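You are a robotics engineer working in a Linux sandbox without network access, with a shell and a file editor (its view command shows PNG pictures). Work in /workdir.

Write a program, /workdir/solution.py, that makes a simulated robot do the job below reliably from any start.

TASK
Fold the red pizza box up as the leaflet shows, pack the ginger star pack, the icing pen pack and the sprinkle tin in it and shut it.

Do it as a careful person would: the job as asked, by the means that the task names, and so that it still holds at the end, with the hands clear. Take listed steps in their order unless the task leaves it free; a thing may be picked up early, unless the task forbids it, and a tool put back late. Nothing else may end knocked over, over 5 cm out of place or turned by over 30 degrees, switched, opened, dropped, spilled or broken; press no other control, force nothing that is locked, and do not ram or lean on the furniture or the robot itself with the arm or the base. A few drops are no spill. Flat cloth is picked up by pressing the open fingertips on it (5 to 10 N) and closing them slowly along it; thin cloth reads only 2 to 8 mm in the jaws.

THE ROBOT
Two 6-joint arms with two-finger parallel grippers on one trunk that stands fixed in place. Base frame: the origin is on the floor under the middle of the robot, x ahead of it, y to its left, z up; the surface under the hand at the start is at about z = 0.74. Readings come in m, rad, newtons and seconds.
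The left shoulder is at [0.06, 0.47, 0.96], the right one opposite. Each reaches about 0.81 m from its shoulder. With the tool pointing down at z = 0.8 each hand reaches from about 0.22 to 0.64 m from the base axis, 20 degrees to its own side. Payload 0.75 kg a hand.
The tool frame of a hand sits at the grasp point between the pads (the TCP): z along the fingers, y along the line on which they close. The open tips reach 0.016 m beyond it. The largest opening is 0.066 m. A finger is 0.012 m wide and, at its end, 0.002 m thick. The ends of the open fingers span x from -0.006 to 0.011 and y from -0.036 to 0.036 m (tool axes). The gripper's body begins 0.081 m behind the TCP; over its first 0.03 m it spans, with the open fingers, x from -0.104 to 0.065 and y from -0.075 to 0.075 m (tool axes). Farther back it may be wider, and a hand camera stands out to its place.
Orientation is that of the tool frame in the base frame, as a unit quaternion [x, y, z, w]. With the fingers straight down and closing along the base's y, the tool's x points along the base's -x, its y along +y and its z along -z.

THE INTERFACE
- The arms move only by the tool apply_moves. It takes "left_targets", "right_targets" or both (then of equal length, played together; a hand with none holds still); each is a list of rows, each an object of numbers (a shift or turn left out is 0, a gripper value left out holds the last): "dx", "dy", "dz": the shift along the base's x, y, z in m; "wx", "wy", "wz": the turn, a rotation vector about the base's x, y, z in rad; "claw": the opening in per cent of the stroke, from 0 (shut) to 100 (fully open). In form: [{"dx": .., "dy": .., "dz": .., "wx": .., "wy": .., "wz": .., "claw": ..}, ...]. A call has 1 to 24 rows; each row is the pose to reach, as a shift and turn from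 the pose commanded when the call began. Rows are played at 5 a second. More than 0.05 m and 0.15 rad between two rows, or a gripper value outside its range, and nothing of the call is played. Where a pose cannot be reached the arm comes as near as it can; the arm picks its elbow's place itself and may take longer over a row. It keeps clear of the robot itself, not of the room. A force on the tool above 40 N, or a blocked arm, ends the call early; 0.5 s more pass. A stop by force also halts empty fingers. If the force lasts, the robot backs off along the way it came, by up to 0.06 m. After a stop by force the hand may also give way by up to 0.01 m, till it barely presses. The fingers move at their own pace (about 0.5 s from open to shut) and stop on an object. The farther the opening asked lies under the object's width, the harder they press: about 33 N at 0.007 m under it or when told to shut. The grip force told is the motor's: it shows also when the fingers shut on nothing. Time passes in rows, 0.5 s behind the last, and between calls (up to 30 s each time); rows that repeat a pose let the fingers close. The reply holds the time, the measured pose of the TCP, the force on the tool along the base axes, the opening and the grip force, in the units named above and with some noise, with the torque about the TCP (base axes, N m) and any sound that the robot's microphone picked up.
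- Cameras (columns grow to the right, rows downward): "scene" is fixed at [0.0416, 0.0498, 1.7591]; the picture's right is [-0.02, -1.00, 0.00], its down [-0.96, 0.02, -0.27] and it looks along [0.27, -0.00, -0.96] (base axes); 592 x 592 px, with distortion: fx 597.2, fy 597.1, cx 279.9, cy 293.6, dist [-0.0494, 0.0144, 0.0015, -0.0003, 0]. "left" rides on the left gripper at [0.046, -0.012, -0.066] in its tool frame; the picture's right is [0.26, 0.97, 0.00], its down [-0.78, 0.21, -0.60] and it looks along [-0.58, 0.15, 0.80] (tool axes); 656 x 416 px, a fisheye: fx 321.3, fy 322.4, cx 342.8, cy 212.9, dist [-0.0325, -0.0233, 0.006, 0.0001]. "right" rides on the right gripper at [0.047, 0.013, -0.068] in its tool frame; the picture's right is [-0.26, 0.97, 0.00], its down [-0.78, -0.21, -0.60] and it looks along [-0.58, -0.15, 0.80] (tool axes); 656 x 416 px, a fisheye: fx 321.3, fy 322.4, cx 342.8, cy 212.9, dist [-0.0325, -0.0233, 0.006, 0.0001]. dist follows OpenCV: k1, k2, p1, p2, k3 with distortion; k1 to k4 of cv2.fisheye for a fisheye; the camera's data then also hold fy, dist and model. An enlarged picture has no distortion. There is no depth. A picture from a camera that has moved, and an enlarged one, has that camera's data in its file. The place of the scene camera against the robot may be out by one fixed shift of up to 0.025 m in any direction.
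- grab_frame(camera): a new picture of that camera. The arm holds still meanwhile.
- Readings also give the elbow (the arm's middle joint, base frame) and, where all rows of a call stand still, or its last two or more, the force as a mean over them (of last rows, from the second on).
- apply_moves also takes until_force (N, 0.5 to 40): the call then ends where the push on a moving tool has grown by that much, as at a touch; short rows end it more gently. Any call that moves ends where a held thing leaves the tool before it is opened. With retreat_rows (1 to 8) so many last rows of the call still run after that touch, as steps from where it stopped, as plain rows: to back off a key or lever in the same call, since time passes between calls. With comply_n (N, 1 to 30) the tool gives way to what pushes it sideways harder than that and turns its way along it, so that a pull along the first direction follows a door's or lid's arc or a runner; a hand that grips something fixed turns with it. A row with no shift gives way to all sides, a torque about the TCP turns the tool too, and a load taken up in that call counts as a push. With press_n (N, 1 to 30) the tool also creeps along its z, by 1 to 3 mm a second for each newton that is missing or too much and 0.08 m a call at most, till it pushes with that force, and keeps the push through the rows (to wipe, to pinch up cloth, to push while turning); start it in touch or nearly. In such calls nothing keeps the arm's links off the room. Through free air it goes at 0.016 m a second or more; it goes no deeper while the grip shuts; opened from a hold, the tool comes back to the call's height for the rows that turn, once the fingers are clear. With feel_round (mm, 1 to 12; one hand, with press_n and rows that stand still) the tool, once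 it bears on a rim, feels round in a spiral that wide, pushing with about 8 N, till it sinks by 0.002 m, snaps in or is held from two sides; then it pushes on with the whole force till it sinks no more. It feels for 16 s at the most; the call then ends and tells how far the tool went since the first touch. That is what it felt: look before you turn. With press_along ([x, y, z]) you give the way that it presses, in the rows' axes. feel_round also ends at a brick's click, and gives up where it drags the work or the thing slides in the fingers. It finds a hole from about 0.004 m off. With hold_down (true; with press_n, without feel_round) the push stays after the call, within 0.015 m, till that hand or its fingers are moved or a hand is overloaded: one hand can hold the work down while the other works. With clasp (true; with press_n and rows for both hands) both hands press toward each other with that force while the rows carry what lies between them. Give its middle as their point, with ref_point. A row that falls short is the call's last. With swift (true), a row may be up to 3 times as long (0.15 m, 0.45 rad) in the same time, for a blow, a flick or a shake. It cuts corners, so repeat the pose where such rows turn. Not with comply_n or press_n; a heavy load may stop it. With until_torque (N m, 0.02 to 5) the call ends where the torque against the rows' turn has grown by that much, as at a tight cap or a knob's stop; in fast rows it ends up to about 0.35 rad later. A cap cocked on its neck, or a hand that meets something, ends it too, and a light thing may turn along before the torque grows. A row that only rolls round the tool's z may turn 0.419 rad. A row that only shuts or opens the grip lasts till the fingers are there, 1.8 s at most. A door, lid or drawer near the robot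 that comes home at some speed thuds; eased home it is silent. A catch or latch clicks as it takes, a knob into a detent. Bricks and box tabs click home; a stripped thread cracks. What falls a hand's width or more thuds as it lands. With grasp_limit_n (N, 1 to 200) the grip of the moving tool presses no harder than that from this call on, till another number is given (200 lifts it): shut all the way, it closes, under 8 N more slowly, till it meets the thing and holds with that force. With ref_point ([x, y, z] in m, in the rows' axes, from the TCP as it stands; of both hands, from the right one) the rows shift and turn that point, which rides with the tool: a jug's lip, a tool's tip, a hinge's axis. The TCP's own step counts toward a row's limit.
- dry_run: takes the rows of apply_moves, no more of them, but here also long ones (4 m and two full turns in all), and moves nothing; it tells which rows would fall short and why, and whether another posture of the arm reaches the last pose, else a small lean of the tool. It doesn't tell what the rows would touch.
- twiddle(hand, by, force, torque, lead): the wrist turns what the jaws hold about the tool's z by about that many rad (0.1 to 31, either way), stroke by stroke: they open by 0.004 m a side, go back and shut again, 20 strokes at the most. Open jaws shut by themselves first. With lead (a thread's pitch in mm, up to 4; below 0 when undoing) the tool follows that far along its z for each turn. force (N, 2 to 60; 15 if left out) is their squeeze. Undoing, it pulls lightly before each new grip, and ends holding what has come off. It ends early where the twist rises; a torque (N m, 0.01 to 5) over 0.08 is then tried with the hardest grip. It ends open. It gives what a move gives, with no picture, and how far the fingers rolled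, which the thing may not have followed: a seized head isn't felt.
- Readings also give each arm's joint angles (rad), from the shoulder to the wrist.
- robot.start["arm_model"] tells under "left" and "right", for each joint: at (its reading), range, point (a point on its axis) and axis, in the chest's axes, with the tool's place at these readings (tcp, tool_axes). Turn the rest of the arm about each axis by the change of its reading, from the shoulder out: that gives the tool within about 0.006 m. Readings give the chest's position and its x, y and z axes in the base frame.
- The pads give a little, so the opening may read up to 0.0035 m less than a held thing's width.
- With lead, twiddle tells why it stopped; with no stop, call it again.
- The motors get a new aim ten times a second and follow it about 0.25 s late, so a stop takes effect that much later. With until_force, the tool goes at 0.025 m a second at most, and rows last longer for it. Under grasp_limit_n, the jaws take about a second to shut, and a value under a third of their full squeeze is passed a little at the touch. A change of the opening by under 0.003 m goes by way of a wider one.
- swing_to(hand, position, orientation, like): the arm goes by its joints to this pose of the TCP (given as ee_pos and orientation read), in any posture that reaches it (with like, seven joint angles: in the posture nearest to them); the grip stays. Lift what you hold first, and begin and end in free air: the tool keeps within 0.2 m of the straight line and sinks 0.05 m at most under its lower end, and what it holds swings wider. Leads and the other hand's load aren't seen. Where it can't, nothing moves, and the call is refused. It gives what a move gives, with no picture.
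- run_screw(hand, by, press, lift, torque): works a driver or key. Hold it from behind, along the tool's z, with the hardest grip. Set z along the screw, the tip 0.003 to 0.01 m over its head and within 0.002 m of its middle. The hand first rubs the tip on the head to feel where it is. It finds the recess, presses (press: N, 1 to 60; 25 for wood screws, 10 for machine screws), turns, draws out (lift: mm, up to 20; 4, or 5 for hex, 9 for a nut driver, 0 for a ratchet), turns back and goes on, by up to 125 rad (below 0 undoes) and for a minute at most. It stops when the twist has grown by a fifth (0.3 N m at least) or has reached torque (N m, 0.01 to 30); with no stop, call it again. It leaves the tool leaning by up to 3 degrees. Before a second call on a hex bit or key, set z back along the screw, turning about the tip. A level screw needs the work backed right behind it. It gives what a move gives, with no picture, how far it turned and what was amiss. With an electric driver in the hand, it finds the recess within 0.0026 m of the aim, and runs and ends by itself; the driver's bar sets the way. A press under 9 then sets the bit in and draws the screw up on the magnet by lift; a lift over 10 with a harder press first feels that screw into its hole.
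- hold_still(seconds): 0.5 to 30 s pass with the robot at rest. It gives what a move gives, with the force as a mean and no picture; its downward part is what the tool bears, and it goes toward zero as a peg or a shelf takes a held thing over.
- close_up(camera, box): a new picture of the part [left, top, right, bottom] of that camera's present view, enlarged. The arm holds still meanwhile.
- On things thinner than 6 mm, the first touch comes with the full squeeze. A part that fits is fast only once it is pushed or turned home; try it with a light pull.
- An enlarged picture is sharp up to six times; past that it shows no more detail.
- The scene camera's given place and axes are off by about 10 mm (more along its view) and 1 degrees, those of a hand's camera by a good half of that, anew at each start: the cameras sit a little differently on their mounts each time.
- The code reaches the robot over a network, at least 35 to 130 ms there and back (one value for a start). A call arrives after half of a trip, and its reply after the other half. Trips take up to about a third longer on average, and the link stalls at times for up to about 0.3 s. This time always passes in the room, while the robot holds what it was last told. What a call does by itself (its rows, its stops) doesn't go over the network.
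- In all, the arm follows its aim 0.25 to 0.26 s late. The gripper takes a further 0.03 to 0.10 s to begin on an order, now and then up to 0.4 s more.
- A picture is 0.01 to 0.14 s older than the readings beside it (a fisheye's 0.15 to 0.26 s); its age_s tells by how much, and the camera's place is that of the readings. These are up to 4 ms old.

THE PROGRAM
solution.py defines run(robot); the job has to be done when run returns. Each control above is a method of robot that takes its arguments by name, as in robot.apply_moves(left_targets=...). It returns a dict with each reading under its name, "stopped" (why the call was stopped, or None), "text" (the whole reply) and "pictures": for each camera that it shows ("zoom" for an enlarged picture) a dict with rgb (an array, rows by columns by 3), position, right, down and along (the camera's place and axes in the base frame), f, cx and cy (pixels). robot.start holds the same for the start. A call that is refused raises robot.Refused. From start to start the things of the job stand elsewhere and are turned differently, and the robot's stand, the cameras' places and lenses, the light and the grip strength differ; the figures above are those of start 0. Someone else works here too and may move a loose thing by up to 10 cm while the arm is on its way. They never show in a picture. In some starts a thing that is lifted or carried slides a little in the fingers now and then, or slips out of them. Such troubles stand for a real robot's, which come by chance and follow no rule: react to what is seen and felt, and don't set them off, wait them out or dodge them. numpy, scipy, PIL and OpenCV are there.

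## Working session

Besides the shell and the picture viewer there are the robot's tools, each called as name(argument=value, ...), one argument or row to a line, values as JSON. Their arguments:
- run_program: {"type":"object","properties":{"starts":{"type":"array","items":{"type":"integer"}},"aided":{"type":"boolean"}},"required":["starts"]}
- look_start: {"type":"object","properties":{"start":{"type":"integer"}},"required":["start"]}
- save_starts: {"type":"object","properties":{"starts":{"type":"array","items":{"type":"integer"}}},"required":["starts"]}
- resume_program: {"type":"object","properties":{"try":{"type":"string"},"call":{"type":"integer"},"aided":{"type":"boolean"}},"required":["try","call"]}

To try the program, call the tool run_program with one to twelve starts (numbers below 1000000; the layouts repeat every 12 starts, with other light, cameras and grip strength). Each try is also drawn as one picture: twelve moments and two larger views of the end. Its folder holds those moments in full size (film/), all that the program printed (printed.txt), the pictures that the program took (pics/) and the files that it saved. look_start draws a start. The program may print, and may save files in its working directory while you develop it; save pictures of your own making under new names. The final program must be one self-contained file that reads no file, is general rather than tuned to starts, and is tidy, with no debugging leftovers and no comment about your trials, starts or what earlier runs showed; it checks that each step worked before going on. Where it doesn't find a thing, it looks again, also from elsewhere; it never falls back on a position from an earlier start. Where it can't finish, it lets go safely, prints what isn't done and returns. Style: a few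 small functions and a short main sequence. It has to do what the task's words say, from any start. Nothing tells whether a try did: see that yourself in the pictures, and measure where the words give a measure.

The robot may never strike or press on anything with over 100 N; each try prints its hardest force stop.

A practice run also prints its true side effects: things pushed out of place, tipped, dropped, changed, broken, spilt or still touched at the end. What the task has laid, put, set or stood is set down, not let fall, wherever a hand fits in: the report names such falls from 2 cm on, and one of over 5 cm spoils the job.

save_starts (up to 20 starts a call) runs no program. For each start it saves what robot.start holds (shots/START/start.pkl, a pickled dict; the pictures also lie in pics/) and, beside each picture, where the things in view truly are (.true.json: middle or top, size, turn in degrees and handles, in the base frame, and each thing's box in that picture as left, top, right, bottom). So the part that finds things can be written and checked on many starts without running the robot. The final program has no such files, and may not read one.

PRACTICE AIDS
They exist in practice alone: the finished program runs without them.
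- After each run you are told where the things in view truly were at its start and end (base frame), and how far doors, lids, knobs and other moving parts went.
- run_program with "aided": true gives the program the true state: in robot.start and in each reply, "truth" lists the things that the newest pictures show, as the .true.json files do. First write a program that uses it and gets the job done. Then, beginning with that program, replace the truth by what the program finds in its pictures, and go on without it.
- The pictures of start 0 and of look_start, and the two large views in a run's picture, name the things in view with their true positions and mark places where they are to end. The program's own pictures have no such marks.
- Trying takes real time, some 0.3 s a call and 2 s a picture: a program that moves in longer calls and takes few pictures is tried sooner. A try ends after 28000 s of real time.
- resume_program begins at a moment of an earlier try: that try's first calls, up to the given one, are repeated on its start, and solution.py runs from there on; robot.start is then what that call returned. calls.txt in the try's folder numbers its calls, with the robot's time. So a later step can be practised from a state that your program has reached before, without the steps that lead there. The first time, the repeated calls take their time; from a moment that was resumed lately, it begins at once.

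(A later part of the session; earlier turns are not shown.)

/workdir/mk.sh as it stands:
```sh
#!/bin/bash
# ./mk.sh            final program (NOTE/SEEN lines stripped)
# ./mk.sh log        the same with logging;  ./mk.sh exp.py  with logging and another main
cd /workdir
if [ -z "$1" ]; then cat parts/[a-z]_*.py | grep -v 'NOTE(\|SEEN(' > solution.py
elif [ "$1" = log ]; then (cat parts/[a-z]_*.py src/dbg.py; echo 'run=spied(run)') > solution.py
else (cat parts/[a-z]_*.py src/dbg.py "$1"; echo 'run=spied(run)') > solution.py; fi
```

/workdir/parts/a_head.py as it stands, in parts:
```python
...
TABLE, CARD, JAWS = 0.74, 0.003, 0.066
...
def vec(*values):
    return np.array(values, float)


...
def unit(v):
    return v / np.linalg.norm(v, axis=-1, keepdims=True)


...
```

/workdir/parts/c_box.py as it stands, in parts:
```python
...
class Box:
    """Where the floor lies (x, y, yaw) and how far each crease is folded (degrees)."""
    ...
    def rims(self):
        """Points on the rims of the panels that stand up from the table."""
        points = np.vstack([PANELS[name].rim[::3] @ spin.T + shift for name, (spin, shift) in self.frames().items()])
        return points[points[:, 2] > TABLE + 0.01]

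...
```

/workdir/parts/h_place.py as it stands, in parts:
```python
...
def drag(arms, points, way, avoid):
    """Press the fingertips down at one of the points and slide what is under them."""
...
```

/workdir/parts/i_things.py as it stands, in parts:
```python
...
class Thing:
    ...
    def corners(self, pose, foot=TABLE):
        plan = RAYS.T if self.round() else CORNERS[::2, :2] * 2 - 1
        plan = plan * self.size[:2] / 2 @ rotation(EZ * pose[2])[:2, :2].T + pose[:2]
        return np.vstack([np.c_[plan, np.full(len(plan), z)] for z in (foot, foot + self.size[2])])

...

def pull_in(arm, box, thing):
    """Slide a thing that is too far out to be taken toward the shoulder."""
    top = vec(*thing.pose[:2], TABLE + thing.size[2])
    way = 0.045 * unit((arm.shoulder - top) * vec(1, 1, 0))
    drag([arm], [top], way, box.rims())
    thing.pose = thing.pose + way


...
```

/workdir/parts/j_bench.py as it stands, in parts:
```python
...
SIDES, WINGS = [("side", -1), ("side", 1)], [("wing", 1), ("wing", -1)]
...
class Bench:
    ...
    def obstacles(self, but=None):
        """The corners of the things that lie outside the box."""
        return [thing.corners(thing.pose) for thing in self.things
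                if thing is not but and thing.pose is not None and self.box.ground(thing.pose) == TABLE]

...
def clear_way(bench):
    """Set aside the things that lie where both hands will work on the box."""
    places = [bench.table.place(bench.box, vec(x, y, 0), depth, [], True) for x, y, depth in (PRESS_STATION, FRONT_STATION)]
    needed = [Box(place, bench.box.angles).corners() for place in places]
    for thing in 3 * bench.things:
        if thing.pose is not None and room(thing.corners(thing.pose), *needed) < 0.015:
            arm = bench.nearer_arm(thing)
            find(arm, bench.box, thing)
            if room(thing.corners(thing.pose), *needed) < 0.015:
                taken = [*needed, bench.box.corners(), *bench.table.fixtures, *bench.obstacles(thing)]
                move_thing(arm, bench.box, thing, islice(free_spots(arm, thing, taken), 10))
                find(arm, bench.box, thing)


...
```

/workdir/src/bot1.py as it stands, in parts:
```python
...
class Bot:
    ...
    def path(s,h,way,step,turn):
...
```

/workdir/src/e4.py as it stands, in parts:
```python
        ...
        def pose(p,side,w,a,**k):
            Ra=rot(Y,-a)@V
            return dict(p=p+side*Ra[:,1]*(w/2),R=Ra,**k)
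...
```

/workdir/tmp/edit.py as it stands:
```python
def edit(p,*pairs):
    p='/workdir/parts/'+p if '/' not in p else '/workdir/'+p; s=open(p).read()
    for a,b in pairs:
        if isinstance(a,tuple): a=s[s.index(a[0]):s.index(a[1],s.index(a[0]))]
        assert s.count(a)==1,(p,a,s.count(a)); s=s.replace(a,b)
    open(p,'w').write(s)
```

```bash
cd /workdir && cat tmp/edit.py && python3 - <<'E'
import sys; sys.path.insert(0,'tmp')
from edit import edit
edit('parts/i_things.py',
('''def pull_in(arm, box, thing):
    """Slide a thing that is too far out to be taken toward the shoulder."""
    top = vec(*thing.pose[:2], TABLE + thing.size[2])
    way = 0.045 * unit((arm.shoulder - top) * vec(1, 1, 0))
    drag([arm], [top], way, box.rims())
    thing.pose = thing.pose + way
''','''def pulled(arm, thing):
    """The thing's pose after a pull toward the shoulder."""
    return thing.pose + 0.045 * unit((arm.shoulder - thing.pose) * vec(1, 1, 0))


def pull_in(arm, box, thing):
    """Slide a thing that is too far out to be taken toward the shoulder."""
    drag([arm], [vec(*thing.pose[:2], TABLE + thing.size[2])], pulled(arm, thing) - thing.pose, box.rims())
    thing.pose = pulled(arm, thing)
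'''))
edit('parts/j_bench.py',
('''    needed = [Box(place, bench.box.angles).corners() for place in places]
''','''    needed = [Box(places[0], bench.box.angles).corners(), Box(places[1], {SIDES[1]: 40}).corners()]
'''),
('''                taken = [*needed, bench.box.corners(), *bench.table.fixtures, *bench.obstacles(thing)]
''','''                others = [other for other in bench.things if other is not thing and other.pose is not None]
                taken = [*needed, bench.box.corners(), *bench.table.fixtures, *bench.obstacles(thing),
                         *(other.corners(pulled(arm, other)) for other in others)]
'''))
E
cat src/dbg.py; cat tmp/dry.py
```

```text
def edit(p,*pairs):
    p='/workdir/parts/'+p if '/' not in p else '/workdir/'+p; s=open(p).read()
    for a,b in pairs:
        if isinstance(a,tuple): a=s[s.index(a[0]):s.index(a[1],s.index(a[0]))]
        assert s.count(a)==1,(p,a,s.count(a)); s=s.replace(a,b)
    open(p,'w').write(s)

import pickle,time,os,traceback
np.set_printoptions(precision=4,suppress=True,linewidth=200)
LOG=open('log.txt','w'); T0=time.time()
def log(*a,**k): print(*a,file=LOG,flush=True,**k)
SHORT={'left side':('side',1),'right side':('side',-1),'left front ear':('ear',1,1),'right front ear':('ear',-1,1),'left back ear':('ear',1,-1),'right back ear':('ear',-1,-1),'front wall':'front','wall top':'top','inner wall':'inner','back wall':'back','lid':'lid','lid flap':'flap','left lid wing':('wing',1),'right lid wing':('wing',-1)}
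def nm(k): return k if isinstance(k,str) else k[0]+''.join('+-'[v<0] for v in k[1:])
def fmt(ang,m=.7): return ' '.join(f'{nm(k)}={v:.0f}' for k,v in ang.items() if abs(v)>=m)
def draw(view,box,reach=3):
    e=Edges(view,box,reach); im=view.rgb.copy(); fr=box.frames()
    for n,p in PANELS.items():
        for q in view.project(p.rim@fr[n][0].T+fr[n][1]): cv2.circle(im,tuple(int(round(a)) for a in np.clip(q,-9,999)),0,(0,0,255),-1)
    for q in e.found: cv2.circle(im,tuple(int(round(a)) for a in q),1,(0,255,0),-1)
    return im[...,::-1]
class Spy:
    """Passes calls on, keeps the truth (when aided) and logs stops and sounds."""
    def __init__(s,robot):
        global G; G=s
        s.robot,s.start,s.Refused=robot,robot.start,robot.Refused; s.T={}; s.angles={}; s.raw=None; s.map=None; s.t=0; s.said={}; s.last='right'; s.pics=0; s.records=[]; s.bench=None; s.take(robot.start)
    def take(s,r):
        T={t['name'].replace('red pizza box ',''):t for t in r.get('truth') or []}; s.T.update(T); s.t=r.get('time_s',s.t)
        s.angles.update({SHORT[n]:t['now'] for n,t in T.items() if n in SHORT})
        if 'red pizza box' in T:
            b=T['red pizza box']; yaw=(np.radians(b['yaw']+180)+np.pi)%(2*np.pi)-np.pi
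            if 'front wall' in T and 'back wall' in T:
                v=np.array(T['front wall']['pivot'])-T['back wall']['pivot']; yaw=(yaw+2*np.arctan2(-v[0],v[1]))/3
            s.raw=vec(*b['centre'][:2],yaw)
        if r.get('stopped') and 'left the tool' not in r['stopped']: log(' <STOP',r['stopped'][11:75]+'>',end='')
        for k in r:
            if 'reach' in k: log(' <REACH',k[:5],str(r[k])[:70]+'>',end='')
        if r.get('heard'): log(' <HEARD',str(r['heard'])+'>',end='')
        return r
    def __getattr__(s,name):
        def call(**k):
            if name=='apply_moves': s.last='left' if 'left_targets' in k else 'right'
            s.pics+=name=='grab_frame'
            try: return s.take(getattr(s.robot,name)(**k))
            except s.Refused as e: log(' <REFUSED',str(e)[:90]+'>',end=''); raise
        return call
    def mapped(s,p):
        a,b=s.map; dy=a[2]-b[2]; return np.r_[a[:2]+rotation(EZ*dy)[:2,:2]@(p[:2]-b[:2]),p[2]+dy]
    def true(s): return Box(s.mapped(s.raw),dict(s.angles)) if s.map is not None else None
    def changed(s,keep=()):
        c={k:v for k,v in s.angles.items() if abs(v-s.said.get(k,0))>2.5 or k in keep}; s.said.update(c); return fmt(c,0)
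def NOTE(tag,flap=None):
    if flap: return log(' %s%.0f w%.0f G%.0f,'%(tag[0] if isinstance(tag,str) else 'o',G.angles.get(flap.name,0),flap.arm.gap()*1e3,flap.arm.grip()),end='')
    if isinstance(tag,tuple):
        if tag[0]=='slip' or tag[0]=='c' and tag[1]>=.8: return
        return log(' [%s]'%' '.join('%.3g'%v if isinstance(v,float) else str(v) for v in tag),end='')
    arm=G.bench.arms[G.last=='left']; b=G.true() or G.bench.box; n=arm.now(); R=rotation(EZ*b.pose[2])*1e3
    log('\n     %s %s | %s %s e%s w%.0f G%.0f F%s'%(tag,G.changed(),arm.name[0],((n.point-b.at(0,0))@R).round().astype(int),((n.point-arm.aim.tip())@R).round().astype(int),arm.gap()*1e3,arm.grip(),np.round(arm.reading[arm.name+'_ft_force']).astype(int)),end='')
    if tag in('gripped','carried','set'): log(' ',true_thing(G.thing),end='')
def true_thing(th):
    t=G.T.get(th.name)
    if not t or G.map is None: return ''
    return 'true %s z%.0f yaw%.0f tilt%s'%(Box(G.raw).plan(vec(*t['centre'])).round(),(t['centre'][2]-TABLE)*1e3,(t['yaw']-np.degrees(G.raw[2])+90)%180-90,t.get('tilt'))
def record(views,**k):
    G.records.append(dict(views=[(v.arm.name,v.q,v.number) for v in views],true=G.true() and (G.true().pose,G.true().angles),T={n:G.T.get(n) for n in('ginger star pack','icing pen pack','sprinkle tin')},raw=G.raw,**k))
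    pickle.dump(dict(records=G.records,map=G.map,start=dict(G.start,pictures={c:{**p,'rgb':None} for c,p in G.start['pictures'].items()}),arms={a.name:(a.error,a.mask.astype(bool)) for a in G.bench.arms}),open('records.pkl','wb'))
def SEEN(bench,views,loose,box,share):
    if G.map is None and G.raw is not None: G.map=(bench.box.pose.copy(),G.raw.copy()); [log((a.error*1e3).round().astype(int)) for a in bench.arms]
    t=G.true(); record(views,before=(bench.box.pose,dict(bench.box.angles)),loose=loose,box=(box.pose,dict(box.angles)),share=share)
    log(' => #%d t%.0f q%.2f %.0f %.0f %.0f'%(len(G.records)-1,G.t,share,*box.pose[:2]*1e3,np.degrees(box.pose[2])),fmt({k:box.angles[k] for k in loose},0),end='')
    if t:
        d=(box.pose-t.pose)*vec(1e3,1e3,57.3); log(' | T',G.changed(loose),'| err',d.round().astype(int) if np.abs(d/vec(2,2,1)).max()>1 else '',fmt({k:box.angles.get(k,0)-v for k,v in t.angles.items()},3.5),end='')
    log()
_look=Arm.look
def _l(self): v=_look(self); v.number=G.pics; return v
Arm.look=_l
_spot=Thing.spot
def _s(self,view,foot=TABLE):
    miss=_spot(self,view,foot); ok=miss<.003
    if 'G' in globals() and G.bench and not QUIET:
        G.thing=self; record([view],thing=self.name,foot=foot,pose=self.pose,ok=ok); t=G.T.get(self.name); log(' #%d'%(len(G.records)-1),end='')
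        if ok and t and G.map is not None: d=self.pose-G.mapped(vec(*t['centre'][:2],np.radians(t['yaw']))); log(' err(%.0f %.0f %.0f)'%(*d[:2]*1e3,0 if self.round() else (np.degrees(d[2])+90)%180-90),end='')
    return miss
Thing.spot=_s
QUIET=[]
_chart=Bench.chart
def _c(self,views):
    QUIET.append(1); _chart(self,views); QUIET.clear()
    log('table %.3f %.0f'%(self.table.edge,np.degrees(np.arctan2(*self.table.inward[::-1]))),[t.pose is not None and t.pose.round(3).tolist() for t in self.things])
Bench.chart=_c
def announce(name):
    f=globals()[name]
    def w(*a,**k):
        log(('\n' if name in('transfer','pull_in','pack','nudge') else '')+name,*[nm(x) for x in a[1:] if isinstance(x,(str,tuple))],end='')
        if name=='pack': log('',a[1].name,end='')
        try: return f(*a,**k)
        except Exception as e: log('\nEXC',repr(e) if isinstance(e,Failed) else traceback.format_exc()[-700:]); raise
    globals()[name]=w
for n in 'raise_flap press_side turn_ear roll_front seat_tabs lift_lid close_lid drag_box carry_box transfer nudge pull_in pack'.split(): announce(n)
_init=Bench.__init__
def _i(self,robot): _init(self,robot); G.bench=self
Bench.__init__=_i
def spied(main):
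    def run(robot):
        log('began',time.strftime('%H:%M:%S'))
        try: main(Spy(robot))
        except Exception: log(traceback.format_exc()[-900:])
        log('\nEND t%.0f real%.0f'%(G.t,time.time()-T0),fmt(G.angles),*[true_thing(t) for t in things()])
    return run
# offline smoke test: python3 tmp/dry.py [layout]  (ideal arm; fake box folds by script); needs ./mk.sh log
import pickle,numpy as np,os,sys,json,glob
os.chdir('/workdir/tmp')
exec(open('/workdir/solution.py').read().replace("open('log.txt','w')","sys.stdout"))
N=int(sys.argv[1]); TT={}
for f in glob.glob(f'/workdir/shots/{N}/pics/*.true.json'):
    j=json.load(open(f)); TT.update({t['name']:t for t in (j['things'] if isinstance(j,dict) else j)})
class Fake:
    Refused=type("Refused",(Exception,),{})
    def __init__(s,n):
        s.start=pickle.load(open(f'/workdir/shots/{n}/start.pkl','rb')); s.start['truth']=[]; s.r=dict(s.start,stopped=None,text=''); s.n=0
    def apply_moves(s,left_targets=None,right_targets=None,**k):
        s.n+=1
        for nm_,rows in(('left',left_targets),('right',right_targets)):
            if not rows: continue
            assert len(rows)<=24; prev=np.zeros(6)
            for r in rows:
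                v=np.array([r[k] for k in('dx','dy','dz','wx','wy','wz')]); assert np.linalg.norm((v-prev)[:3])<.05,(v,prev); assert np.linalg.norm(rotvec(rotation(v[3:])@rotation(prev[3:]).T))<.15; prev=v
            a=G.bench.arms[nm_=='left']; tcp,tool=forward(a.q)[:2]
            s.r=dict(s.r); s.r[nm_+'_ee_pos']=tcp+a.shoulder; s.r[nm_+'_orientation']=Rotation.from_matrix(tool).as_quat(); s.r[nm_+'_grip_width']=a.aim.gap; s.r[nm_+'_gripper_force']=a.aim.squeeze*3400; s.r['time_s']+=len(rows)*.2+.5
            d=a.other.aim.distance(a.aim.hull(LATTICE))
            if d<.015: print(' <NEAR %.0f>'%(d*1e3),end='')
        return s.r
    def grab_frame(s,camera): return dict(pictures=s.start['pictures'],truth=[])
    def hold_still(s,seconds): return s.r
t=TT['red pizza box']; A={}
def survey(arm): arm.mask=np.ones((416,656),np.float32); return Box(vec(*t['centre'][:2],(np.radians(t['yaw']+180)+np.pi)%(2*np.pi)-np.pi)),[]
def fit_arm(*a): return 0
def record(*a,**k): G.records.append(0)
search_box=lambda views,box,loose: box.bent({**{k:0 for k in loose},**A})
fit_box=lambda views,box:(box,.9)
def after(name,fx):
    f=globals()[name]
    def w(*a,**k): r=f(*a,**k); fx(*a); return r
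    globals()[name]=w
after('raise_flap',lambda a,b,n:A.update({n:min(A.get(n,0)+(20 if A.get(n,0)<30 else 45),83)})); after('press_side',lambda a,b,n:A.update({n:88})); after('turn_ear',lambda a,b,n:A.update({n:88}))
S=[(40,20,6),(52,56,35),(90,80,99)]; after('roll_front',lambda *a:A.update(zip(FRONT,S.pop(0)))); after('seat_tabs',lambda a,b:setattr(a[0],'clicks',2))
L=[(60,30),(85,55),(90,90)]; after('lift_lid',lambda *a:A.update(back=14,lid=4)); after('close_lid',lambda *a:A.update(zip(LID,L.pop(0))))
_tr=transfer
def spot(self,view,foot=0):
    G.thing=self
    if self.pose is None: self.pose=vec(*TT[self.name]['centre'][:2],np.radians(TT[self.name]['yaw']))
    return 0.001
Thing.spot=spot
charts=pickle.load(open('/workdir/tmp/charts.pkl','rb'))
def chart(self,views):
    T=Table.__new__(Table); T.inward,T.edge,T.fixtures=charts[N%12]; self.table=self.arms[0].table=self.arms[1].table=T
    for th in self.things: th.spot(None) if th.name in TT else 0
Bench.chart=chart
u,n_=vec(.731,.682,0),vec(.682,-.731,0)
if N%12==8: LEAF=np.array([vec(.534,-.526,TABLE)+u*a+n_*(-.097+.193*t)+EZ*.265*t for a in np.linspace(-.21,.21,22) for t in np.linspace(0,1,16)])
_adv=Arm.advance; worst=[1]
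def adv(self,aim):
    _adv(self,aim)
    if N%12==8:
        d=aim.distance(LEAF)
        if d<.02 and d<worst[0]-.003: print(' <LEAF %.0f %s %s>'%(d*1e3,self.name[0],aim.point.round(2)),end='')
        worst[0]=min(d,worst[0]) if d<.02 else 1
Arm.advance=adv
rb=Fake(N); run(rb); print(rb.n,'calls',rb.r['time_s'])
```

```bash
cd /workdir && ./mk.sh log && python3 tmp/dry.py 8 2>&1 | grep -v '^     ' | cut -c1-220 | head -90
```

```text
began 07:45:00
 => #0 t122 q0.90 422 -311 -50 
 [goal 0.367 -0.33 -0.873]drag_box => #1 t138 q0.90 367 -330 -50 
raise_flap side- c0 w64 G19, l0 w61 G21, => #2 t183 q0.90 367 -330 -50 side-=20
raise_flap side- c0 w60 G15, l0 w54 G19, => #3 t228 q0.90 367 -330 -50 side-=40
raise_flap side- o0 w15 G0, => #4 t274 q0.90 367 -330 -50 side-=83
 [goal 0.332 -0.31 -0.611]carry_box => #5 t312 q0.90 332 -310 -35 
raise_flap side+ c0 w64 G19, l0 w61 G21, => #6 t343 q0.90 332 -310 -35 side+=20
raise_flap side+ c0 w60 G15, l0 w54 G19, => #7 t374 q0.90 332 -310 -35 side+=40
raise_flap side+ o0 w15 G0, => #8 t404 q0.90 332 -310 -35 side+=83
 [saw 1] [c 0.7]
transfer
transfer
press_side side-
press_side side+ [c 0.7]
 [goal 0.406 -0.0507 0]carry_box => #12 t638 q0.90 406 -51 0 
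turn_ear ear+- [c 0.7]
turn_ear ear-- [c 0.7]
turn_ear ear++ [c 0.5]
turn_ear ear-+
roll_front [c 0.6]carry_box [c 0.5]
roll_front [c 0.6] [c 0.5]
roll_front [c 0.6] [c 0.5]
seat_tabs
 [goal 0.446 -0.0234 -0.175]carry_box => #21 t1125 q0.90 446 -23 -10 
raise_flap wing+ c0 w55 G19, l0 w52 G21, => #22 t1157 q0.90 446 -23 -10 wing+=20
raise_flap wing+ c0 w52 G15, l0 w46 G19, => #23 t1188 q0.90 446 -23 -10 wing+=40
raise_flap wing+ o0 w12 G0, => #24 t1221 q0.90 446 -23 -10 wing+=83
 [goal 0.466 -0.00339 -0.0873]carry_box => #25 t1241 q0.90 466 -3 -5 
raise_flap wing+ o0 w13 G0, d0 w13 G0, => #26 t1283 q0.90 466 -3 -5 wing+=83
raise_flap wing+ o0 w13 G0, d0 w13 G0, => #27 t1326 q0.90 466 -3 -5 wing+=83
raise_flap wing+ o0 w13 G0, d0 w13 G0, => #28 t1368 q0.90 466 -3 -5 wing+=83
raise_flap wing- c0 w55 G19, l0 w52 G21, => #29 t1393 q0.90 466 -3 -5 wing-=20
raise_flap wing- c0 w52 G15, l0 w46 G19, => #30 t1418 q0.90 466 -3 -5 wing-=40
raise_flap wing- o0 w15 G0, => #31 t1443 q0.90 466 -3 -5 wing-=83
raise_flap wing- o0 w14 G0, d0 w14 G0, => #32 t1476 q0.90 466 -3 -5 wing-=83
raise_flap wing- o0 w14 G0, d0 w14 G0, => #33 t1509 q0.90 466 -3 -5 wing-=83
raise_flap wing- o0 w14 G0, d0 w14 G0, => #34 t1542 q0.90 466 -3 -5 wing-=83
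raise_flap wing+ o0 w14 G0, d0 w14 G0, => #35 t1585 q0.90 466 -3 -5 wing+=83
raise_flap wing+ o0 w14 G0, d0 w14 G0, => #36 t1627 q0.90 466 -3 -5 wing+=83
raise_flap wing- o0 w14 G0, d0 w14 G0, => #37 t1660 q0.90 466 -3 -5 wing-=83
raise_flap wing- o0 w14 G0, d0 w14 G0, => #38 t1693 q0.90 466 -3 -5 wing-=83
raise_flap flap c0 w55 G19, l0 w53 G21, => #39 t1718 q0.90 466 -3 -5 flap=20
raise_flap flap c0 w52 G15, l0 w46 G19, => #40 t1743 q0.90 466 -3 -5 flap=40
raise_flap flap o0 w16 G0, => #41 t1768 q0.90 466 -3 -5 flap=83

pack ginger star pack => #42 t1768 q0.90 466 -3 -5 
 [goal 0.405 -0.125 -0.0873]carry_box => #43 t1791 q0.90 405 -125 -5 
 [saw 1] [lies 166 283 33 91]
pull_in [c 0.2] => #44 t1812 q0.90 405 -125 -5 
 [saw 1] [lies 131 248 5 62] [c 0.3]
transfer
 [saw 1] [lies -58 58 -6 46]
nudge
 [saw 1] [lies -58 58 14 66]
pack icing pen pack => #47 t1916 q0.90 405 -125 -5 
 [saw 1] [lies 157 204 -132 -19] [c 0.7]
transfer <LEAF 13 r [ 0.58 -0.22  0.77]> <LEAF 8 r [ 0.58 -0.22  0.75]>
 [saw 1] [lies -55 55 -44 -7]
nudge
 [saw 1] [lies -55 55 -24 14]
pack sprinkle tin => #50 t1993 q0.90 405 -125 -5 
 [saw 1] [lies 232 278 -128 -82]
transfer
 [saw 1] [lies -23 23 -79 -33] [goal 0.466 -0.00339 0]carry_box => #52 t2058 q0.90 466 -3 0 
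lift_lid
close_lid
close_lid
close_lid
The box is folded, packed and shut.

END t2429 real34    
942 calls 2428.600000000005
```

run_program(
  starts=[8,20,32,84,85,87,89,90],
  aided=true,
)

```text
start 8: the program ran to its end; ended at 3038 s after 1467 calls; force stops 4, the hardest at 45 N; side effects: none; picture: runs/055_start8/film.png
truly, at the start (base frame, m): red pizza box middle [0.422, -0.311, 0.741], turned 130.0 degrees; ginger star pack middle [0.634, -0.083, 0.753], turned 172.0 degrees; red pizza box inside top [0.421, -0.312, 0.743], turned 130.0 degrees; icing pen pack middle [0.435, -0.067, 0.75], turned 125.0 degrees; sprinkle tin middle [0.508, -0.017, 0.753], turned 161.0 degrees; leaflet middle [0.534, -0.526, 0.873], turned -137.0 degrees; red pizza box left side middle [0.491, -0.394, 0.741], turned to -0.0 degrees (shut 90.0, open 0.0); red pizza box left back ear middle [0.404, -0.466, 0.741], turned to 0.0 degrees (shut 90.0, open 0.0); red pizza box back wall middle [0.335, -0.383, 0.741], turned to -0.0 degrees (shut 90.0, open 0.0); red pizza box right front ear middle [0.44, -0.156, 0.741], turned to -0.0 degrees (shut 90.0, open 0.0); red pizza box left front ear middle [0.578, -0.322, 0.741], turned to -0.0 degrees (shut 90.0, open 0.0); red pizza box front wall middle [0.509, -0.239, 0.741], turned to -0.0 degrees (shut 90.0, open 0.0); red pizza box left lid wing middle [0.311, -0.53, 0.741], turned to 0.0 degrees (shut 90.0, open 0.0); red pizza box right side middle [0.353, -0.228, 0.741], turned to -0.0 degrees (shut 90.0, open 0.0); red pizza box lid middle [0.252, -0.452, 0.741], turned to 0.0 degrees (shut 90.0, open 0.0); red pizza box right back ear middle [0.266, -0.3, 0.741], turned to 0.0 degrees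 (shut 90.0, open 0.0)
truly, at the end (base frame, m): red pizza box middle [0.464, -0.008, 0.741], turned 178.0 degrees; leaflet middle [0.539, -0.533, 0.873], turned -139.0 degrees; red pizza box right back ear middle [0.409, -0.089, 0.768], turned to 89.5 degrees (shut 90.0, open 0.0); red pizza box wall top middle [0.467, 0.076, 0.795], turned to 83.9 degrees (shut 90.0, open 0.0); red pizza box back wall middle [0.461, -0.095, 0.768], turned to 87.5 degrees (shut 90.0, open 0.0); red pizza box front wall middle [0.467, 0.079, 0.768], turned to 89.5 degrees (shut 90.0, open 0.0); red pizza box lid flap middle [0.466, 0.068, 0.777], turned to 88.6 degrees (shut 90.0, open 0.0); red pizza box inner wall middle [0.467, 0.072, 0.769], turned to 95.3 degrees (shut 90.0, open 0.0)
truly, parts that move: red pizza box left side turns from 90 (shut) to 0 (open) degrees: -0 at the start, -0 to 160.2 on the way, 90.9 at the end; red pizza box left back ear turns from 90 (shut) to 0 (open) degrees: 0 at the start, -70.6 to 162 on the way, 89.5 at the end; red pizza box back wall turns from 90 (shut) to 0 (open) degrees: -0 at the start, -1.4 to 90.5 on the way, 87.5 at the end; red pizza box right front ear turns from 90 (shut) to 0 (open) degrees: -0 at the start, -47.1 to 164.4 on the way, 89.6 at the end; red pizza box left front ear turns from 90 (shut) to 0 (open) degrees: -0 at the start, -70.3 to 163.1 on the way, 89.6 at the end; red pizza box front wall turns from 90 (shut) to 0 (open) degrees: -0 at the start, -0.2 to 90.5 on the way, 89.5 at the end; red pizza box left lid wing turns from 90 (shut) to 0 (open) degrees: 0 at the start, 0 to 161.5 on the way, 95.5 at the end; red pizza box right side turns from 90 (shut) to 0 (open) degrees: -0 at the start, -0 to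 153.1 on the way, 90.2 at the end
The box is folded, packed and shut.

start 20: the program ran to its end; ended at 3003 s after 1407 calls; force stops 3, the hardest at 42 N; side effects: none; picture: runs/055_start20/film.png
truly, at the start (base frame, m): red pizza box middle [0.422, -0.311, 0.741], turned 130.0 degrees; ginger star pack middle [0.634, -0.083, 0.753], turned 172.0 degrees; red pizza box inside top [0.421, -0.312, 0.743], turned 130.0 degrees; icing pen pack middle [0.435, -0.067, 0.75], turned 125.0 degrees; sprinkle tin middle [0.508, -0.017, 0.753], turned 161.0 degrees; red pizza box back wall middle [0.335, -0.383, 0.741], turned to -0.0 degrees (shut 90.0, open 0.0); red pizza box right back ear middle [0.266, -0.3, 0.741], turned to 0.0 degrees (shut 90.0, open 0.0); red pizza box right side middle [0.353, -0.228, 0.741], turned to -0.0 degrees (shut 90.0, open 0.0); red pizza box left back ear middle [0.404, -0.466, 0.741], turned to 0.0 degrees (shut 90.0, open 0.0); red pizza box left side middle [0.491, -0.394, 0.741], turned to -0.0 degrees (shut 90.0, open 0.0); leaflet middle [0.534, -0.526, 0.873], turned -137.0 degrees; red pizza box lid middle [0.252, -0.452, 0.741], turned to 0.0 degrees (shut 90.0, open 0.0); red pizza box front wall middle [0.509, -0.239, 0.741], turned to -0.0 degrees (shut 90.0, open 0.0); red pizza box right lid wing middle [0.187, -0.379, 0.741], turned to 0.0 degrees (shut 90.0, open 0.0); red pizza box right front ear middle [0.44, -0.156, 0.741], turned to -0.0 degrees (shut 90.0, open 0.0); red pizza box wall top middle [0.532, -0.22, 0.741], turned to -0.0 degrees (shut 90.0, open 0.0)
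truly, at the end (base frame, m): red pizza box middle [0.461, -0.01, 0.741], turned 179.0 degrees; leaflet middle [0.54, -0.534, 0.873], turned -138.0 degrees; red pizza box right back ear middle [0.408, -0.093, 0.768], turned to 89.5 degrees (shut 90.0, open 0.0); red pizza box wall top middle [0.462, 0.073, 0.794], turned to 94.8 degrees (shut 90.0, open 0.0); red pizza box back wall middle [0.46, -0.098, 0.768], turned to 87.6 degrees (shut 90.0, open 0.0); red pizza box front wall middle [0.462, 0.076, 0.768], turned to 89.5 degrees (shut 90.0, open 0.0); red pizza box lid flap middle [0.462, 0.065, 0.775], turned to 87.9 degrees (shut 90.0, open 0.0); red pizza box inner wall middle [0.462, 0.069, 0.768], turned to 84.4 degrees (shut 90.0, open 0.0)
truly, parts that move: red pizza box back wall turns from 90 (shut) to 0 (open) degrees: -0 at the start, -1 to 90.5 on the way, 87.6 at the end; red pizza box right back ear turns from 90 (shut) to 0 (open) degrees: 0 at the start, -58 to 164.1 on the way, 89.5 at the end; red pizza box right side turns from 90 (shut) to 0 (open) degrees: -0 at the start, -0 to 156.1 on the way, 90 at the end; red pizza box left back ear turns from 90 (shut) to 0 (open) degrees: 0 at the start, -53.7 to 163.3 on the way, 89.5 at the end; red pizza box left side turns from 90 (shut) to 0 (open) degrees: -0 at the start, -0 to 155 on the way, 90 at the end; red pizza box lid turns from 90 (shut) to 0 (open) degrees: 0 at the start, -1.1 to 91.7 on the way, 91.7 at the end; red pizza box front wall turns from 90 (shut) to 0 (open) degrees: -0 at the start, -0.1 to 90.4 on the way, 89.5 at the end; red pizza box right lid wing turns from 90 (shut) to 0 (open) degrees: 0 at the start, -0.7 to 155 on the way, 90.5 at the end
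The box is folded, packed and shut.

start 32: the program ran to its end; ended at 2817 s after 1305 calls; force stops 2, the hardest at 45 N; side effects: none; picture: runs/055_start32/film.png
truly, at the start (base frame, m): red pizza box middle [0.422, -0.311, 0.741], turned 130.0 degrees; ginger star pack middle [0.634, -0.083, 0.753], turned 172.0 degrees; red pizza box inside top [0.421, -0.312, 0.743], turned 130.0 degrees; icing pen pack middle [0.435, -0.067, 0.75], turned 125.0 degrees; sprinkle tin middle [0.508, -0.017, 0.753], turned 161.0 degrees; leaflet middle [0.534, -0.526, 0.873], turned -137.0 degrees; red pizza box left side middle [0.491, -0.394, 0.741], turned to -0.0 degrees (shut 90.0, open 0.0); red pizza box back wall middle [0.335, -0.383, 0.741], turned to -0.0 degrees (shut 90.0, open 0.0); red pizza box right side middle [0.353, -0.228, 0.741], turned to -0.0 degrees (shut 90.0, open 0.0); red pizza box front wall middle [0.509, -0.239, 0.741], turned to -0.0 degrees (shut 90.0, open 0.0); red pizza box left back ear middle [0.404, -0.466, 0.741], turned to 0.0 degrees (shut 90.0, open 0.0); red pizza box wall top middle [0.532, -0.22, 0.741], turned to -0.0 degrees (shut 90.0, open 0.0); red pizza box left front ear middle [0.578, -0.322, 0.741], turned to -0.0 degrees (shut 90.0, open 0.0); red pizza box right back ear middle [0.266, -0.3, 0.741], turned to 0.0 degrees (shut 90.0, open 0.0); red pizza box right front ear middle [0.44, -0.156, 0.741], turned to -0.0 degrees (shut 90.0, open 0.0); red pizza box inner wall middle [0.555, -0.201, 0.741], turned to -0.0 degrees (shut 90.0, open 0.0)
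truly, at the end (base frame, m): red pizza box middle [0.465, -0.008, 0.741], turned 178.0 degrees; leaflet middle [0.542, -0.536, 0.873], turned -139.0 degrees; red pizza box right back ear middle [0.41, -0.09, 0.768], turned to 89.5 degrees (shut 90.0, open 0.0); red pizza box wall top middle [0.467, 0.076, 0.795], turned to 82.7 degrees (shut 90.0, open 0.0); red pizza box back wall middle [0.462, -0.095, 0.768], turned to 87.5 degrees (shut 90.0, open 0.0); red pizza box front wall middle [0.467, 0.079, 0.768], turned to 89.5 degrees (shut 90.0, open 0.0); red pizza box inner wall middle [0.467, 0.072, 0.769], turned to 96.4 degrees (shut 90.0, open 0.0); red pizza box lid flap middle [0.467, 0.067, 0.775], turned to 88.1 degrees (shut 90.0, open 0.0)
truly, parts that move: red pizza box left side turns from 90 (shut) to 0 (open) degrees: -0 at the start, -0 to 160.7 on the way, 90.4 at the end; red pizza box back wall turns from 90 (shut) to 0 (open) degrees: -0 at the start, -1.2 to 90.5 on the way, 87.5 at the end; red pizza box right side turns from 90 (shut) to 0 (open) degrees: -0 at the start, -0 to 154 on the way, 90.1 at the end; red pizza box front wall turns from 90 (shut) to 0 (open) degrees: -0 at the start, -0.1 to 90.5 on the way, 89.5 at the end; red pizza box left back ear turns from 90 (shut) to 0 (open) degrees: 0 at the start, -72.4 to 164.1 on the way, 89.5 at the end; red pizza box wall top turns from 90 (shut) to 0 (open) degrees: -0 at the start, -0.2 to 96.9 on the way, 82.7 at the end; red pizza box left front ear turns from 90 (shut) to 0 (open) degrees: -0 at the start, -72 to 164.5 on the way, 89.6 at the end; red pizza box right back ear turns from 90 (shut) to 0 (open) degrees: 0 at the start, -50.8 to 164.5 on the way, 89.5 at the end
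The box is folded, packed and shut.

start 84: the program ran to its end; ended at 2292 s after 1068 calls; force stops 1, the hardest at 40 N; side effects: none; picture: runs/055_start84/film.png
truly, at the start (base frame, m): red pizza box middle [0.315, -0.044, 0.741], turned -179.0 degrees; ginger star pack middle [0.548, 0.277, 0.753], turned -11.0 degrees; red pizza box inside top [0.315, -0.046, 0.743], turned -179.0 degrees; icing pen pack middle [0.316, 0.277, 0.75], turned -98.0 degrees; sprinkle tin middle [0.231, 0.228, 0.753], turned -39.0 degrees; red pizza box right side middle [0.206, -0.046, 0.741], turned to -0.0 degrees (shut 90.0, open 0.0); red pizza box front wall middle [0.312, 0.069, 0.741], turned to -0.0 degrees (shut 90.0, open 0.0); red pizza box back wall middle [0.317, -0.157, 0.741], turned to -0.0 degrees (shut 90.0, open 0.0); red pizza box right front ear middle [0.204, 0.066, 0.741], turned to -0.0 degrees (shut 90.0, open 0.0); red pizza box left side middle [0.423, -0.041, 0.741], turned to -0.0 degrees (shut 90.0, open 0.0); red pizza box wall top middle [0.311, 0.099, 0.741], turned to -0.0 degrees (shut 90.0, open 0.0); red pizza box right back ear middle [0.209, -0.159, 0.741], turned to 0.0 degrees (shut 90.0, open 0.0); red pizza box inner wall middle [0.311, 0.129, 0.741], turned to -0.0 degrees (shut 90.0, open 0.0); red pizza box left front ear middle [0.42, 0.071, 0.741], turned to -0.0 degrees (shut 90.0, open 0.0); red pizza box left back ear middle [0.425, -0.154, 0.741], turned to 0.0 degrees (shut 90.0, open 0.0); red pizza box lid middle [0.32, -0.265, 0.741], turned to 0.0 degrees (shut 90.0, open 0.0)
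truly, at the end (base frame, m): red pizza box middle [0.396, 0.074, 0.741], turned -180.0 degrees; red pizza box inside top [0.396, 0.072, 0.743], turned -180.0 degrees; red pizza box wall top middle [0.395, 0.158, 0.794], turned to 91.3 degrees (shut 90.0, open 0.0); red pizza box front wall middle [0.395, 0.161, 0.768], turned to 89.5 degrees (shut 90.0, open 0.0); red pizza box lid flap middle [0.395, 0.149, 0.779], turned to 89.0 degrees (shut 90.0, open 0.0); red pizza box right lid wing middle [0.32, 0.071, 0.777], turned to 92.6 degrees (shut 90.0, open 0.0); red pizza box right side middle [0.314, 0.074, 0.768], turned to 90.1 degrees (shut 90.0, open 0.0); red pizza box lid middle [0.396, 0.067, 0.798], turned to 90.3 degrees (shut 90.0, open 0.0); red pizza box left side middle [0.477, 0.074, 0.768], turned to 90.2 degrees (shut 90.0, open 0.0)
truly, parts that move: red pizza box right side turns from 90 (shut) to 0 (open) degrees: -0 at the start, -0 to 155.6 on the way, 90.1 at the end; red pizza box front wall turns from 90 (shut) to 0 (open) degrees: -0 at the start, -0.1 to 90.5 on the way, 89.5 at the end; red pizza box back wall turns from 90 (shut) to 0 (open) degrees: -0 at the start, -0.8 to 90.5 on the way, 87.5 at the end; red pizza box right front ear turns from 90 (shut) to 0 (open) degrees: -0 at the start, -56 to 165.5 on the way, 89.6 at the end; red pizza box left side turns from 90 (shut) to 0 (open) degrees: -0 at the start, -0 to 160 on the way, 90.2 at the end; red pizza box wall top turns from 90 (shut) to 0 (open) degrees: -0 at the start, -0.2 to 97.2 on the way, 91.3 at the end; red pizza box right back ear turns from 90 (shut) to 0 (open) degrees: 0 at the start, -56.4 to 164.8 on the way, 89.8 at the end; red pizza box inner wall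 turns from 90 (shut) to 0 (open) degrees: -0 at the start, -0 to 106 on the way, 87.9 at the end
The box is folded, packed and shut.

start 85: the program ran to its end; ended at 2499 s after 1141 calls; force stops 1, the hardest at 40 N; side effects: none; picture: runs/055_start85/film.png
truly, at the start (base frame, m): red pizza box middle [0.404, -0.022, 0.741], turned -171.0 degrees; ginger star pack middle [0.613, 0.357, 0.753], turned 110.0 degrees; red pizza box inside top [0.404, -0.024, 0.743], turned -171.0 degrees; icing pen pack middle [0.491, 0.359, 0.75], turned -100.0 degrees; sprinkle tin middle [0.314, 0.254, 0.753], turned 58.0 degrees; red pizza box right side middle [0.297, -0.039, 0.741], turned to -0.0 degrees (shut 90.0, open 0.0); red pizza box right back ear middle [0.315, -0.15, 0.741], turned to 0.0 degrees (shut 90.0, open 0.0); red pizza box back wall middle [0.422, -0.134, 0.741], turned to -0.0 degrees (shut 90.0, open 0.0); red pizza box right front ear middle [0.279, 0.072, 0.741], turned to -0.0 degrees (shut 90.0, open 0.0); red pizza box front wall middle [0.386, 0.09, 0.741], turned to -0.0 degrees (shut 90.0, open 0.0); red pizza box wall top middle [0.381, 0.119, 0.741], turned to -0.0 degrees (shut 90.0, open 0.0); red pizza box left side middle [0.511, -0.005, 0.741], turned to -0.0 degrees (shut 90.0, open 0.0); red pizza box inner wall middle [0.376, 0.148, 0.741], turned to -0.0 degrees (shut 90.0, open 0.0); red pizza box left back ear middle [0.528, -0.116, 0.741], turned to 0.0 degrees (shut 90.0, open 0.0); red pizza box left front ear middle [0.492, 0.106, 0.741], turned to -0.0 degrees (shut 90.0, open 0.0); red pizza box right lid wing middle [0.343, -0.259, 0.741], turned to 0.0 degrees (shut 90.0, open 0.0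)
truly, at the end (base frame, m): red pizza box middle [0.398, 0.079, 0.741], turned -180.0 degrees; red pizza box inside top [0.398, 0.077, 0.743], turned -180.0 degrees; red pizza box wall top middle [0.397, 0.163, 0.794], turned to 91.2 degrees (shut 90.0, open 0.0); red pizza box front wall middle [0.397, 0.166, 0.768], turned to 89.5 degrees (shut 90.0, open 0.0); red pizza box lid flap middle [0.397, 0.154, 0.777], turned to 88.6 degrees (shut 90.0, open 0.0); red pizza box right lid wing middle [0.322, 0.076, 0.776], turned to 93.7 degrees (shut 90.0, open 0.0); red pizza box right side middle [0.316, 0.079, 0.768], turned to 89.9 degrees (shut 90.0, open 0.0); red pizza box lid middle [0.398, 0.072, 0.797], turned to 90.8 degrees (shut 90.0, open 0.0); red pizza box left side middle [0.479, 0.079, 0.768], turned to 89.5 degrees (shut 90.0, open 0.0)
truly, parts that move: red pizza box right side turns from 90 (shut) to 0 (open) degrees: -0 at the start, -0 to 153 on the way, 89.9 at the end; red pizza box right back ear turns from 90 (shut) to 0 (open) degrees: 0 at the start, -47.2 to 163.9 on the way, 89.5 at the end; red pizza box back wall turns from 90 (shut) to 0 (open) degrees: -0 at the start, -0.4 to 90.5 on the way, 87.5 at the end; red pizza box right front ear turns from 90 (shut) to 0 (open) degrees: -0 at the start, -46.8 to 164.9 on the way, 89.6 at the end; red pizza box front wall turns from 90 (shut) to 0 (open) degrees: -0 at the start, -0.1 to 90.5 on the way, 89.5 at the end; red pizza box wall top turns from 90 (shut) to 0 (open) degrees: -0 at the start, -0.2 to 97.4 on the way, 91.2 at the end; red pizza box left side turns from 90 (shut) to 0 (open) degrees: -0 at the start, -0 to 148.8 on the way, 89.5 at the end; red pizza box inner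 wall turns from 90 (shut) to 0 (open) degrees: -0 at the start, -0.2 to 100.1 on the way, 88.1 at the end
The box is folded, packed and shut.

start 87: the program ran to its end; ended at 2112 s after 997 calls; force stops 2, the hardest at 40 N; side effects: none; picture: runs/055_start87/film.png
truly, at the start (base frame, m): red pizza box middle [0.384, -0.041, 0.741], turned -149.0 degrees; ginger star pack middle [0.553, 0.266, 0.753], turned -147.0 degrees; red pizza box inside top [0.385, -0.043, 0.743], turned -149.0 degrees; icing pen pack middle [0.414, 0.316, 0.75], turned -27.0 degrees; sprinkle tin middle [0.292, 0.272, 0.753], turned 170.0 degrees; red pizza box front wall middle [0.326, 0.056, 0.741], turned to -0.0 degrees (shut 90.0, open 0.0); red pizza box wall top middle [0.311, 0.082, 0.741], turned to -0.0 degrees (shut 90.0, open 0.0); red pizza box right side middle [0.291, -0.097, 0.741], turned to -0.0 degrees (shut 90.0, open 0.0); red pizza box right front ear middle [0.234, 0.0, 0.741], turned to -0.0 degrees (shut 90.0, open 0.0); red pizza box inner wall middle [0.296, 0.107, 0.741], turned to -0.0 degrees (shut 90.0, open 0.0); red pizza box left side middle [0.477, 0.014, 0.741], turned to -0.0 degrees (shut 90.0, open 0.0); red pizza box left front ear middle [0.419, 0.111, 0.741], turned to -0.0 degrees (shut 90.0, open 0.0); red pizza box back wall middle [0.442, -0.139, 0.741], turned to -0.0 degrees (shut 90.0, open 0.0); red pizza box right back ear middle [0.349, -0.193, 0.741], turned to 0.0 degrees (shut 90.0, open 0.0); red pizza box left back ear middle [0.535, -0.083, 0.741], turned to 0.0 degrees (shut 90.0, open 0.0); red pizza box lid middle [0.497, -0.231, 0.741], turned to 0.0 degrees (shut 90.0, open 0.0)
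truly, at the end (base frame, m): red pizza box middle [0.393, 0.081, 0.741], turned -179.0 degrees; red pizza box inside top [0.393, 0.079, 0.743], turned -179.0 degrees; red pizza box wall top middle [0.392, 0.164, 0.794], turned to 91.8 degrees (shut 90.0, open 0.0); red pizza box front wall middle [0.392, 0.167, 0.768], turned to 89.5 degrees (shut 90.0, open 0.0); red pizza box lid flap middle [0.392, 0.156, 0.777], turned to 88.5 degrees (shut 90.0, open 0.0); red pizza box right lid wing middle [0.318, 0.076, 0.776], turned to 95.0 degrees (shut 90.0, open 0.0); red pizza box right side middle [0.312, 0.08, 0.768], turned to 90.1 degrees (shut 90.0, open 0.0); red pizza box lid middle [0.393, 0.073, 0.796], turned to 91.0 degrees (shut 90.0, open 0.0); red pizza box left side middle [0.475, 0.082, 0.768], turned to 89.9 degrees (shut 90.0, open 0.0)
truly, parts that move: red pizza box front wall turns from 90 (shut) to 0 (open) degrees: -0 at the start, -0 to 90.5 on the way, 89.5 at the end; red pizza box wall top turns from 90 (shut) to 0 (open) degrees: -0 at the start, -0.3 to 97.5 on the way, 91.8 at the end; red pizza box right side turns from 90 (shut) to 0 (open) degrees: -0 at the start, -0 to 155.3 on the way, 90.1 at the end; red pizza box right front ear turns from 90 (shut) to 0 (open) degrees: -0 at the start, -54.9 to 163.9 on the way, 89.6 at the end; red pizza box inner wall turns from 90 (shut) to 0 (open) degrees: -0 at the start, -0.2 to 93.4 on the way, 87.4 at the end; red pizza box left side turns from 90 (shut) to 0 (open) degrees: -0 at the start, -0 to 151.2 on the way, 89.9 at the end; red pizza box left front ear turns from 90 (shut) to 0 (open) degrees: -0 at the start, -39.6 to 165 on the way, 89.6 at the end; red pizza box back wall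 turns from 90 (shut) to 0 (open) degrees: -0 at the start, -0.6 to 90.5 on the way, 87.5 at the end
The box is folded, packed and shut.

start 89: the program ran to its end; ended at 2468 s after 1136 calls; force stops 0; side effects: none; picture: runs/055_start89/film.png
truly, at the start (base frame, m): red pizza box middle [0.438, -0.076, 0.741], turned 159.0 degrees; ginger star pack middle [0.558, 0.371, 0.753], turned 36.0 degrees; red pizza box inside top [0.437, -0.078, 0.743], turned 159.0 degrees; icing pen pack middle [0.328, 0.369, 0.75], turned 20.0 degrees; sprinkle tin middle [0.514, 0.26, 0.753], turned -82.0 degrees; red pizza box right side middle [0.337, -0.038, 0.741], turned to -0.0 degrees (shut 90.0, open 0.0); red pizza box right front ear middle [0.376, 0.067, 0.741], turned to -0.0 degrees (shut 90.0, open 0.0); red pizza box front wall middle [0.478, 0.03, 0.741], turned to -0.0 degrees (shut 90.0, open 0.0); red pizza box right back ear middle [0.297, -0.144, 0.741], turned to 0.0 degrees (shut 90.0, open 0.0); red pizza box wall top middle [0.488, 0.058, 0.741], turned to -0.0 degrees (shut 90.0, open 0.0); red pizza box back wall middle [0.398, -0.182, 0.741], turned to -0.0 degrees (shut 90.0, open 0.0); red pizza box inner wall middle [0.498, 0.085, 0.741], turned to -0.0 degrees (shut 90.0, open 0.0); red pizza box left side middle [0.539, -0.114, 0.741], turned to -0.0 degrees (shut 90.0, open 0.0); red pizza box left front ear middle [0.578, -0.009, 0.741], turned to -0.0 degrees (shut 90.0, open 0.0); red pizza box right lid wing middle [0.268, -0.252, 0.741], turned to 0.0 degrees (shut 90.0, open 0.0); red pizza box left back ear middle [0.5, -0.22, 0.741], turned to 0.0 degrees (shut 90.0, open 0.0)
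truly, at the end (base frame, m): red pizza box middle [0.397, 0.068, 0.741], turned -180.0 degrees; red pizza box inside top [0.397, 0.066, 0.743], turned -180.0 degrees; red pizza box wall top middle [0.396, 0.151, 0.794], turned to 91.1 degrees (shut 90.0, open 0.0); red pizza box front wall middle [0.396, 0.154, 0.768], turned to 89.5 degrees (shut 90.0, open 0.0); red pizza box lid flap middle [0.397, 0.143, 0.777], turned to 88.5 degrees (shut 90.0, open 0.0); red pizza box inner wall middle [0.397, 0.147, 0.768], turned to 88.2 degrees (shut 90.0, open 0.0); red pizza box right lid wing middle [0.32, 0.064, 0.776], turned to 89.8 degrees (shut 90.0, open 0.0); red pizza box right side middle [0.316, 0.067, 0.768], turned to 90.6 degrees (shut 90.0, open 0.0); red pizza box lid middle [0.397, 0.06, 0.797], turned to 91.0 degrees (shut 90.0, open 0.0); red pizza box left side middle [0.478, 0.068, 0.768], turned to 89.6 degrees (shut 90.0, open 0.0)
truly, parts that move: red pizza box right side turns from 90 (shut) to 0 (open) degrees: -0 at the start, -0 to 154.6 on the way, 90.6 at the end; red pizza box right front ear turns from 90 (shut) to 0 (open) degrees: -0 at the start, -52.6 to 164.4 on the way, 89.6 at the end; red pizza box front wall turns from 90 (shut) to 0 (open) degrees: -0 at the start, -0.1 to 90.5 on the way, 89.5 at the end; red pizza box right back ear turns from 90 (shut) to 0 (open) degrees: 0 at the start, -53 to 164.8 on the way, 89.5 at the end; red pizza box wall top turns from 90 (shut) to 0 (open) degrees: -0 at the start, -0.2 to 96.1 on the way, 91.1 at the end; red pizza box back wall turns from 90 (shut) to 0 (open) degrees: -0 at the start, -1.2 to 90.5 on the way, 87.5 at the end; red pizza box inner wall turns from 90 (shut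) to 0 (open) degrees: -0 at the start, -0.1 to 99.9 on the way, 88.2 at the end; red pizza box left side turns from 90 (shut) to 0 (open) degrees: -0 at the start, -0 to 149.8 on the way, 89.6 at the end
The box is folded, packed and shut.

start 90: the program ran to its end; ended at 2502 s after 1158 calls; force stops 1, the hardest at 40 N; side effects: none; picture: runs/055_start90/film.png
truly, at the start (base frame, m): red pizza box middle [0.462, -0.006, 0.741], turned 158.0 degrees; ginger star pack middle [0.604, 0.327, 0.753], turned 57.0 degrees; red pizza box inside top [0.461, -0.007, 0.743], turned 158.0 degrees; icing pen pack middle [0.462, 0.302, 0.75], turned 149.0 degrees; sprinkle tin middle [0.34, 0.28, 0.753], turned 26.0 degrees; red pizza box right side middle [0.361, 0.034, 0.741], turned to -0.0 degrees (shut 90.0, open 0.0); red pizza box right back ear middle [0.32, -0.071, 0.741], turned to 0.0 degrees (shut 90.0, open 0.0); red pizza box right front ear middle [0.402, 0.139, 0.741], turned to -0.0 degrees (shut 90.0, open 0.0); red pizza box back wall middle [0.42, -0.111, 0.741], turned to -0.0 degrees (shut 90.0, open 0.0); red pizza box right lid wing middle [0.288, -0.179, 0.741], turned to 0.0 degrees (shut 90.0, open 0.0); red pizza box inner wall middle [0.525, 0.155, 0.741], turned to -0.0 degrees (shut 90.0, open 0.0); red pizza box front wall middle [0.503, 0.1, 0.741], turned to -0.0 degrees (shut 90.0, open 0.0); red pizza box wall top middle [0.514, 0.128, 0.741], turned to -0.0 degrees (shut 90.0, open 0.0); red pizza box lid middle [0.38, -0.211, 0.741], turned to 0.0 degrees (shut 90.0, open 0.0); red pizza box left side middle [0.562, -0.045, 0.741], turned to -0.0 degrees (shut 90.0, open 0.0); red pizza box left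 back ear middle [0.521, -0.15, 0.741], turned to 0.0 degrees (shut 90.0, open 0.0)
truly, at the end (base frame, m): red pizza box middle [0.402, 0.073, 0.741], turned 179.0 degrees; red pizza box inside top [0.402, 0.071, 0.743], turned 179.0 degrees; red pizza box wall top middle [0.402, 0.156, 0.794], turned to 90.9 degrees (shut 90.0, open 0.0); red pizza box front wall middle [0.403, 0.159, 0.768], turned to 89.5 degrees (shut 90.0, open 0.0); red pizza box lid flap middle [0.402, 0.148, 0.776], turned to 88.4 degrees (shut 90.0, open 0.0); red pizza box right lid wing middle [0.326, 0.07, 0.776], turned to 93.0 degrees (shut 90.0, open 0.0); red pizza box right side middle [0.32, 0.073, 0.768], turned to 89.6 degrees (shut 90.0, open 0.0); red pizza box lid middle [0.402, 0.065, 0.796], turned to 91.1 degrees (shut 90.0, open 0.0); red pizza box left side middle [0.483, 0.072, 0.768], turned to 89.7 degrees (shut 90.0, open 0.0)
truly, parts that move: red pizza box right side turns from 90 (shut) to 0 (open) degrees: -0 at the start, -0 to 149.6 on the way, 89.6 at the end; red pizza box right back ear turns from 90 (shut) to 0 (open) degrees: 0 at the start, -33.7 to 164.6 on the way, 89.5 at the end; red pizza box right front ear turns from 90 (shut) to 0 (open) degrees: -0 at the start, -33.3 to 165 on the way, 89.6 at the end; red pizza box back wall turns from 90 (shut) to 0 (open) degrees: -0 at the start, -1.5 to 90.5 on the way, 87.5 at the end; red pizza box right lid wing turns from 90 (shut) to 0 (open) degrees: 0 at the start, 0 to 156.3 on the way, 93 at the end; red pizza box inner wall turns from 90 (shut) to 0 (open) degrees: -0 at the start, -0.2 to 100.3 on the way, 88.3 at the end; red pizza box front wall turns from 90 (shut) to 0 (open) degrees: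 -0 at the start, -0.1 to 90.5 on the way, 89.5 at the end; red pizza box wall top turns from 90 (shut) to 0 (open) degrees: -0 at the start, -0.2 to 97.4 on the way, 90.9 at the end
The box is folded, packed and shut.
```

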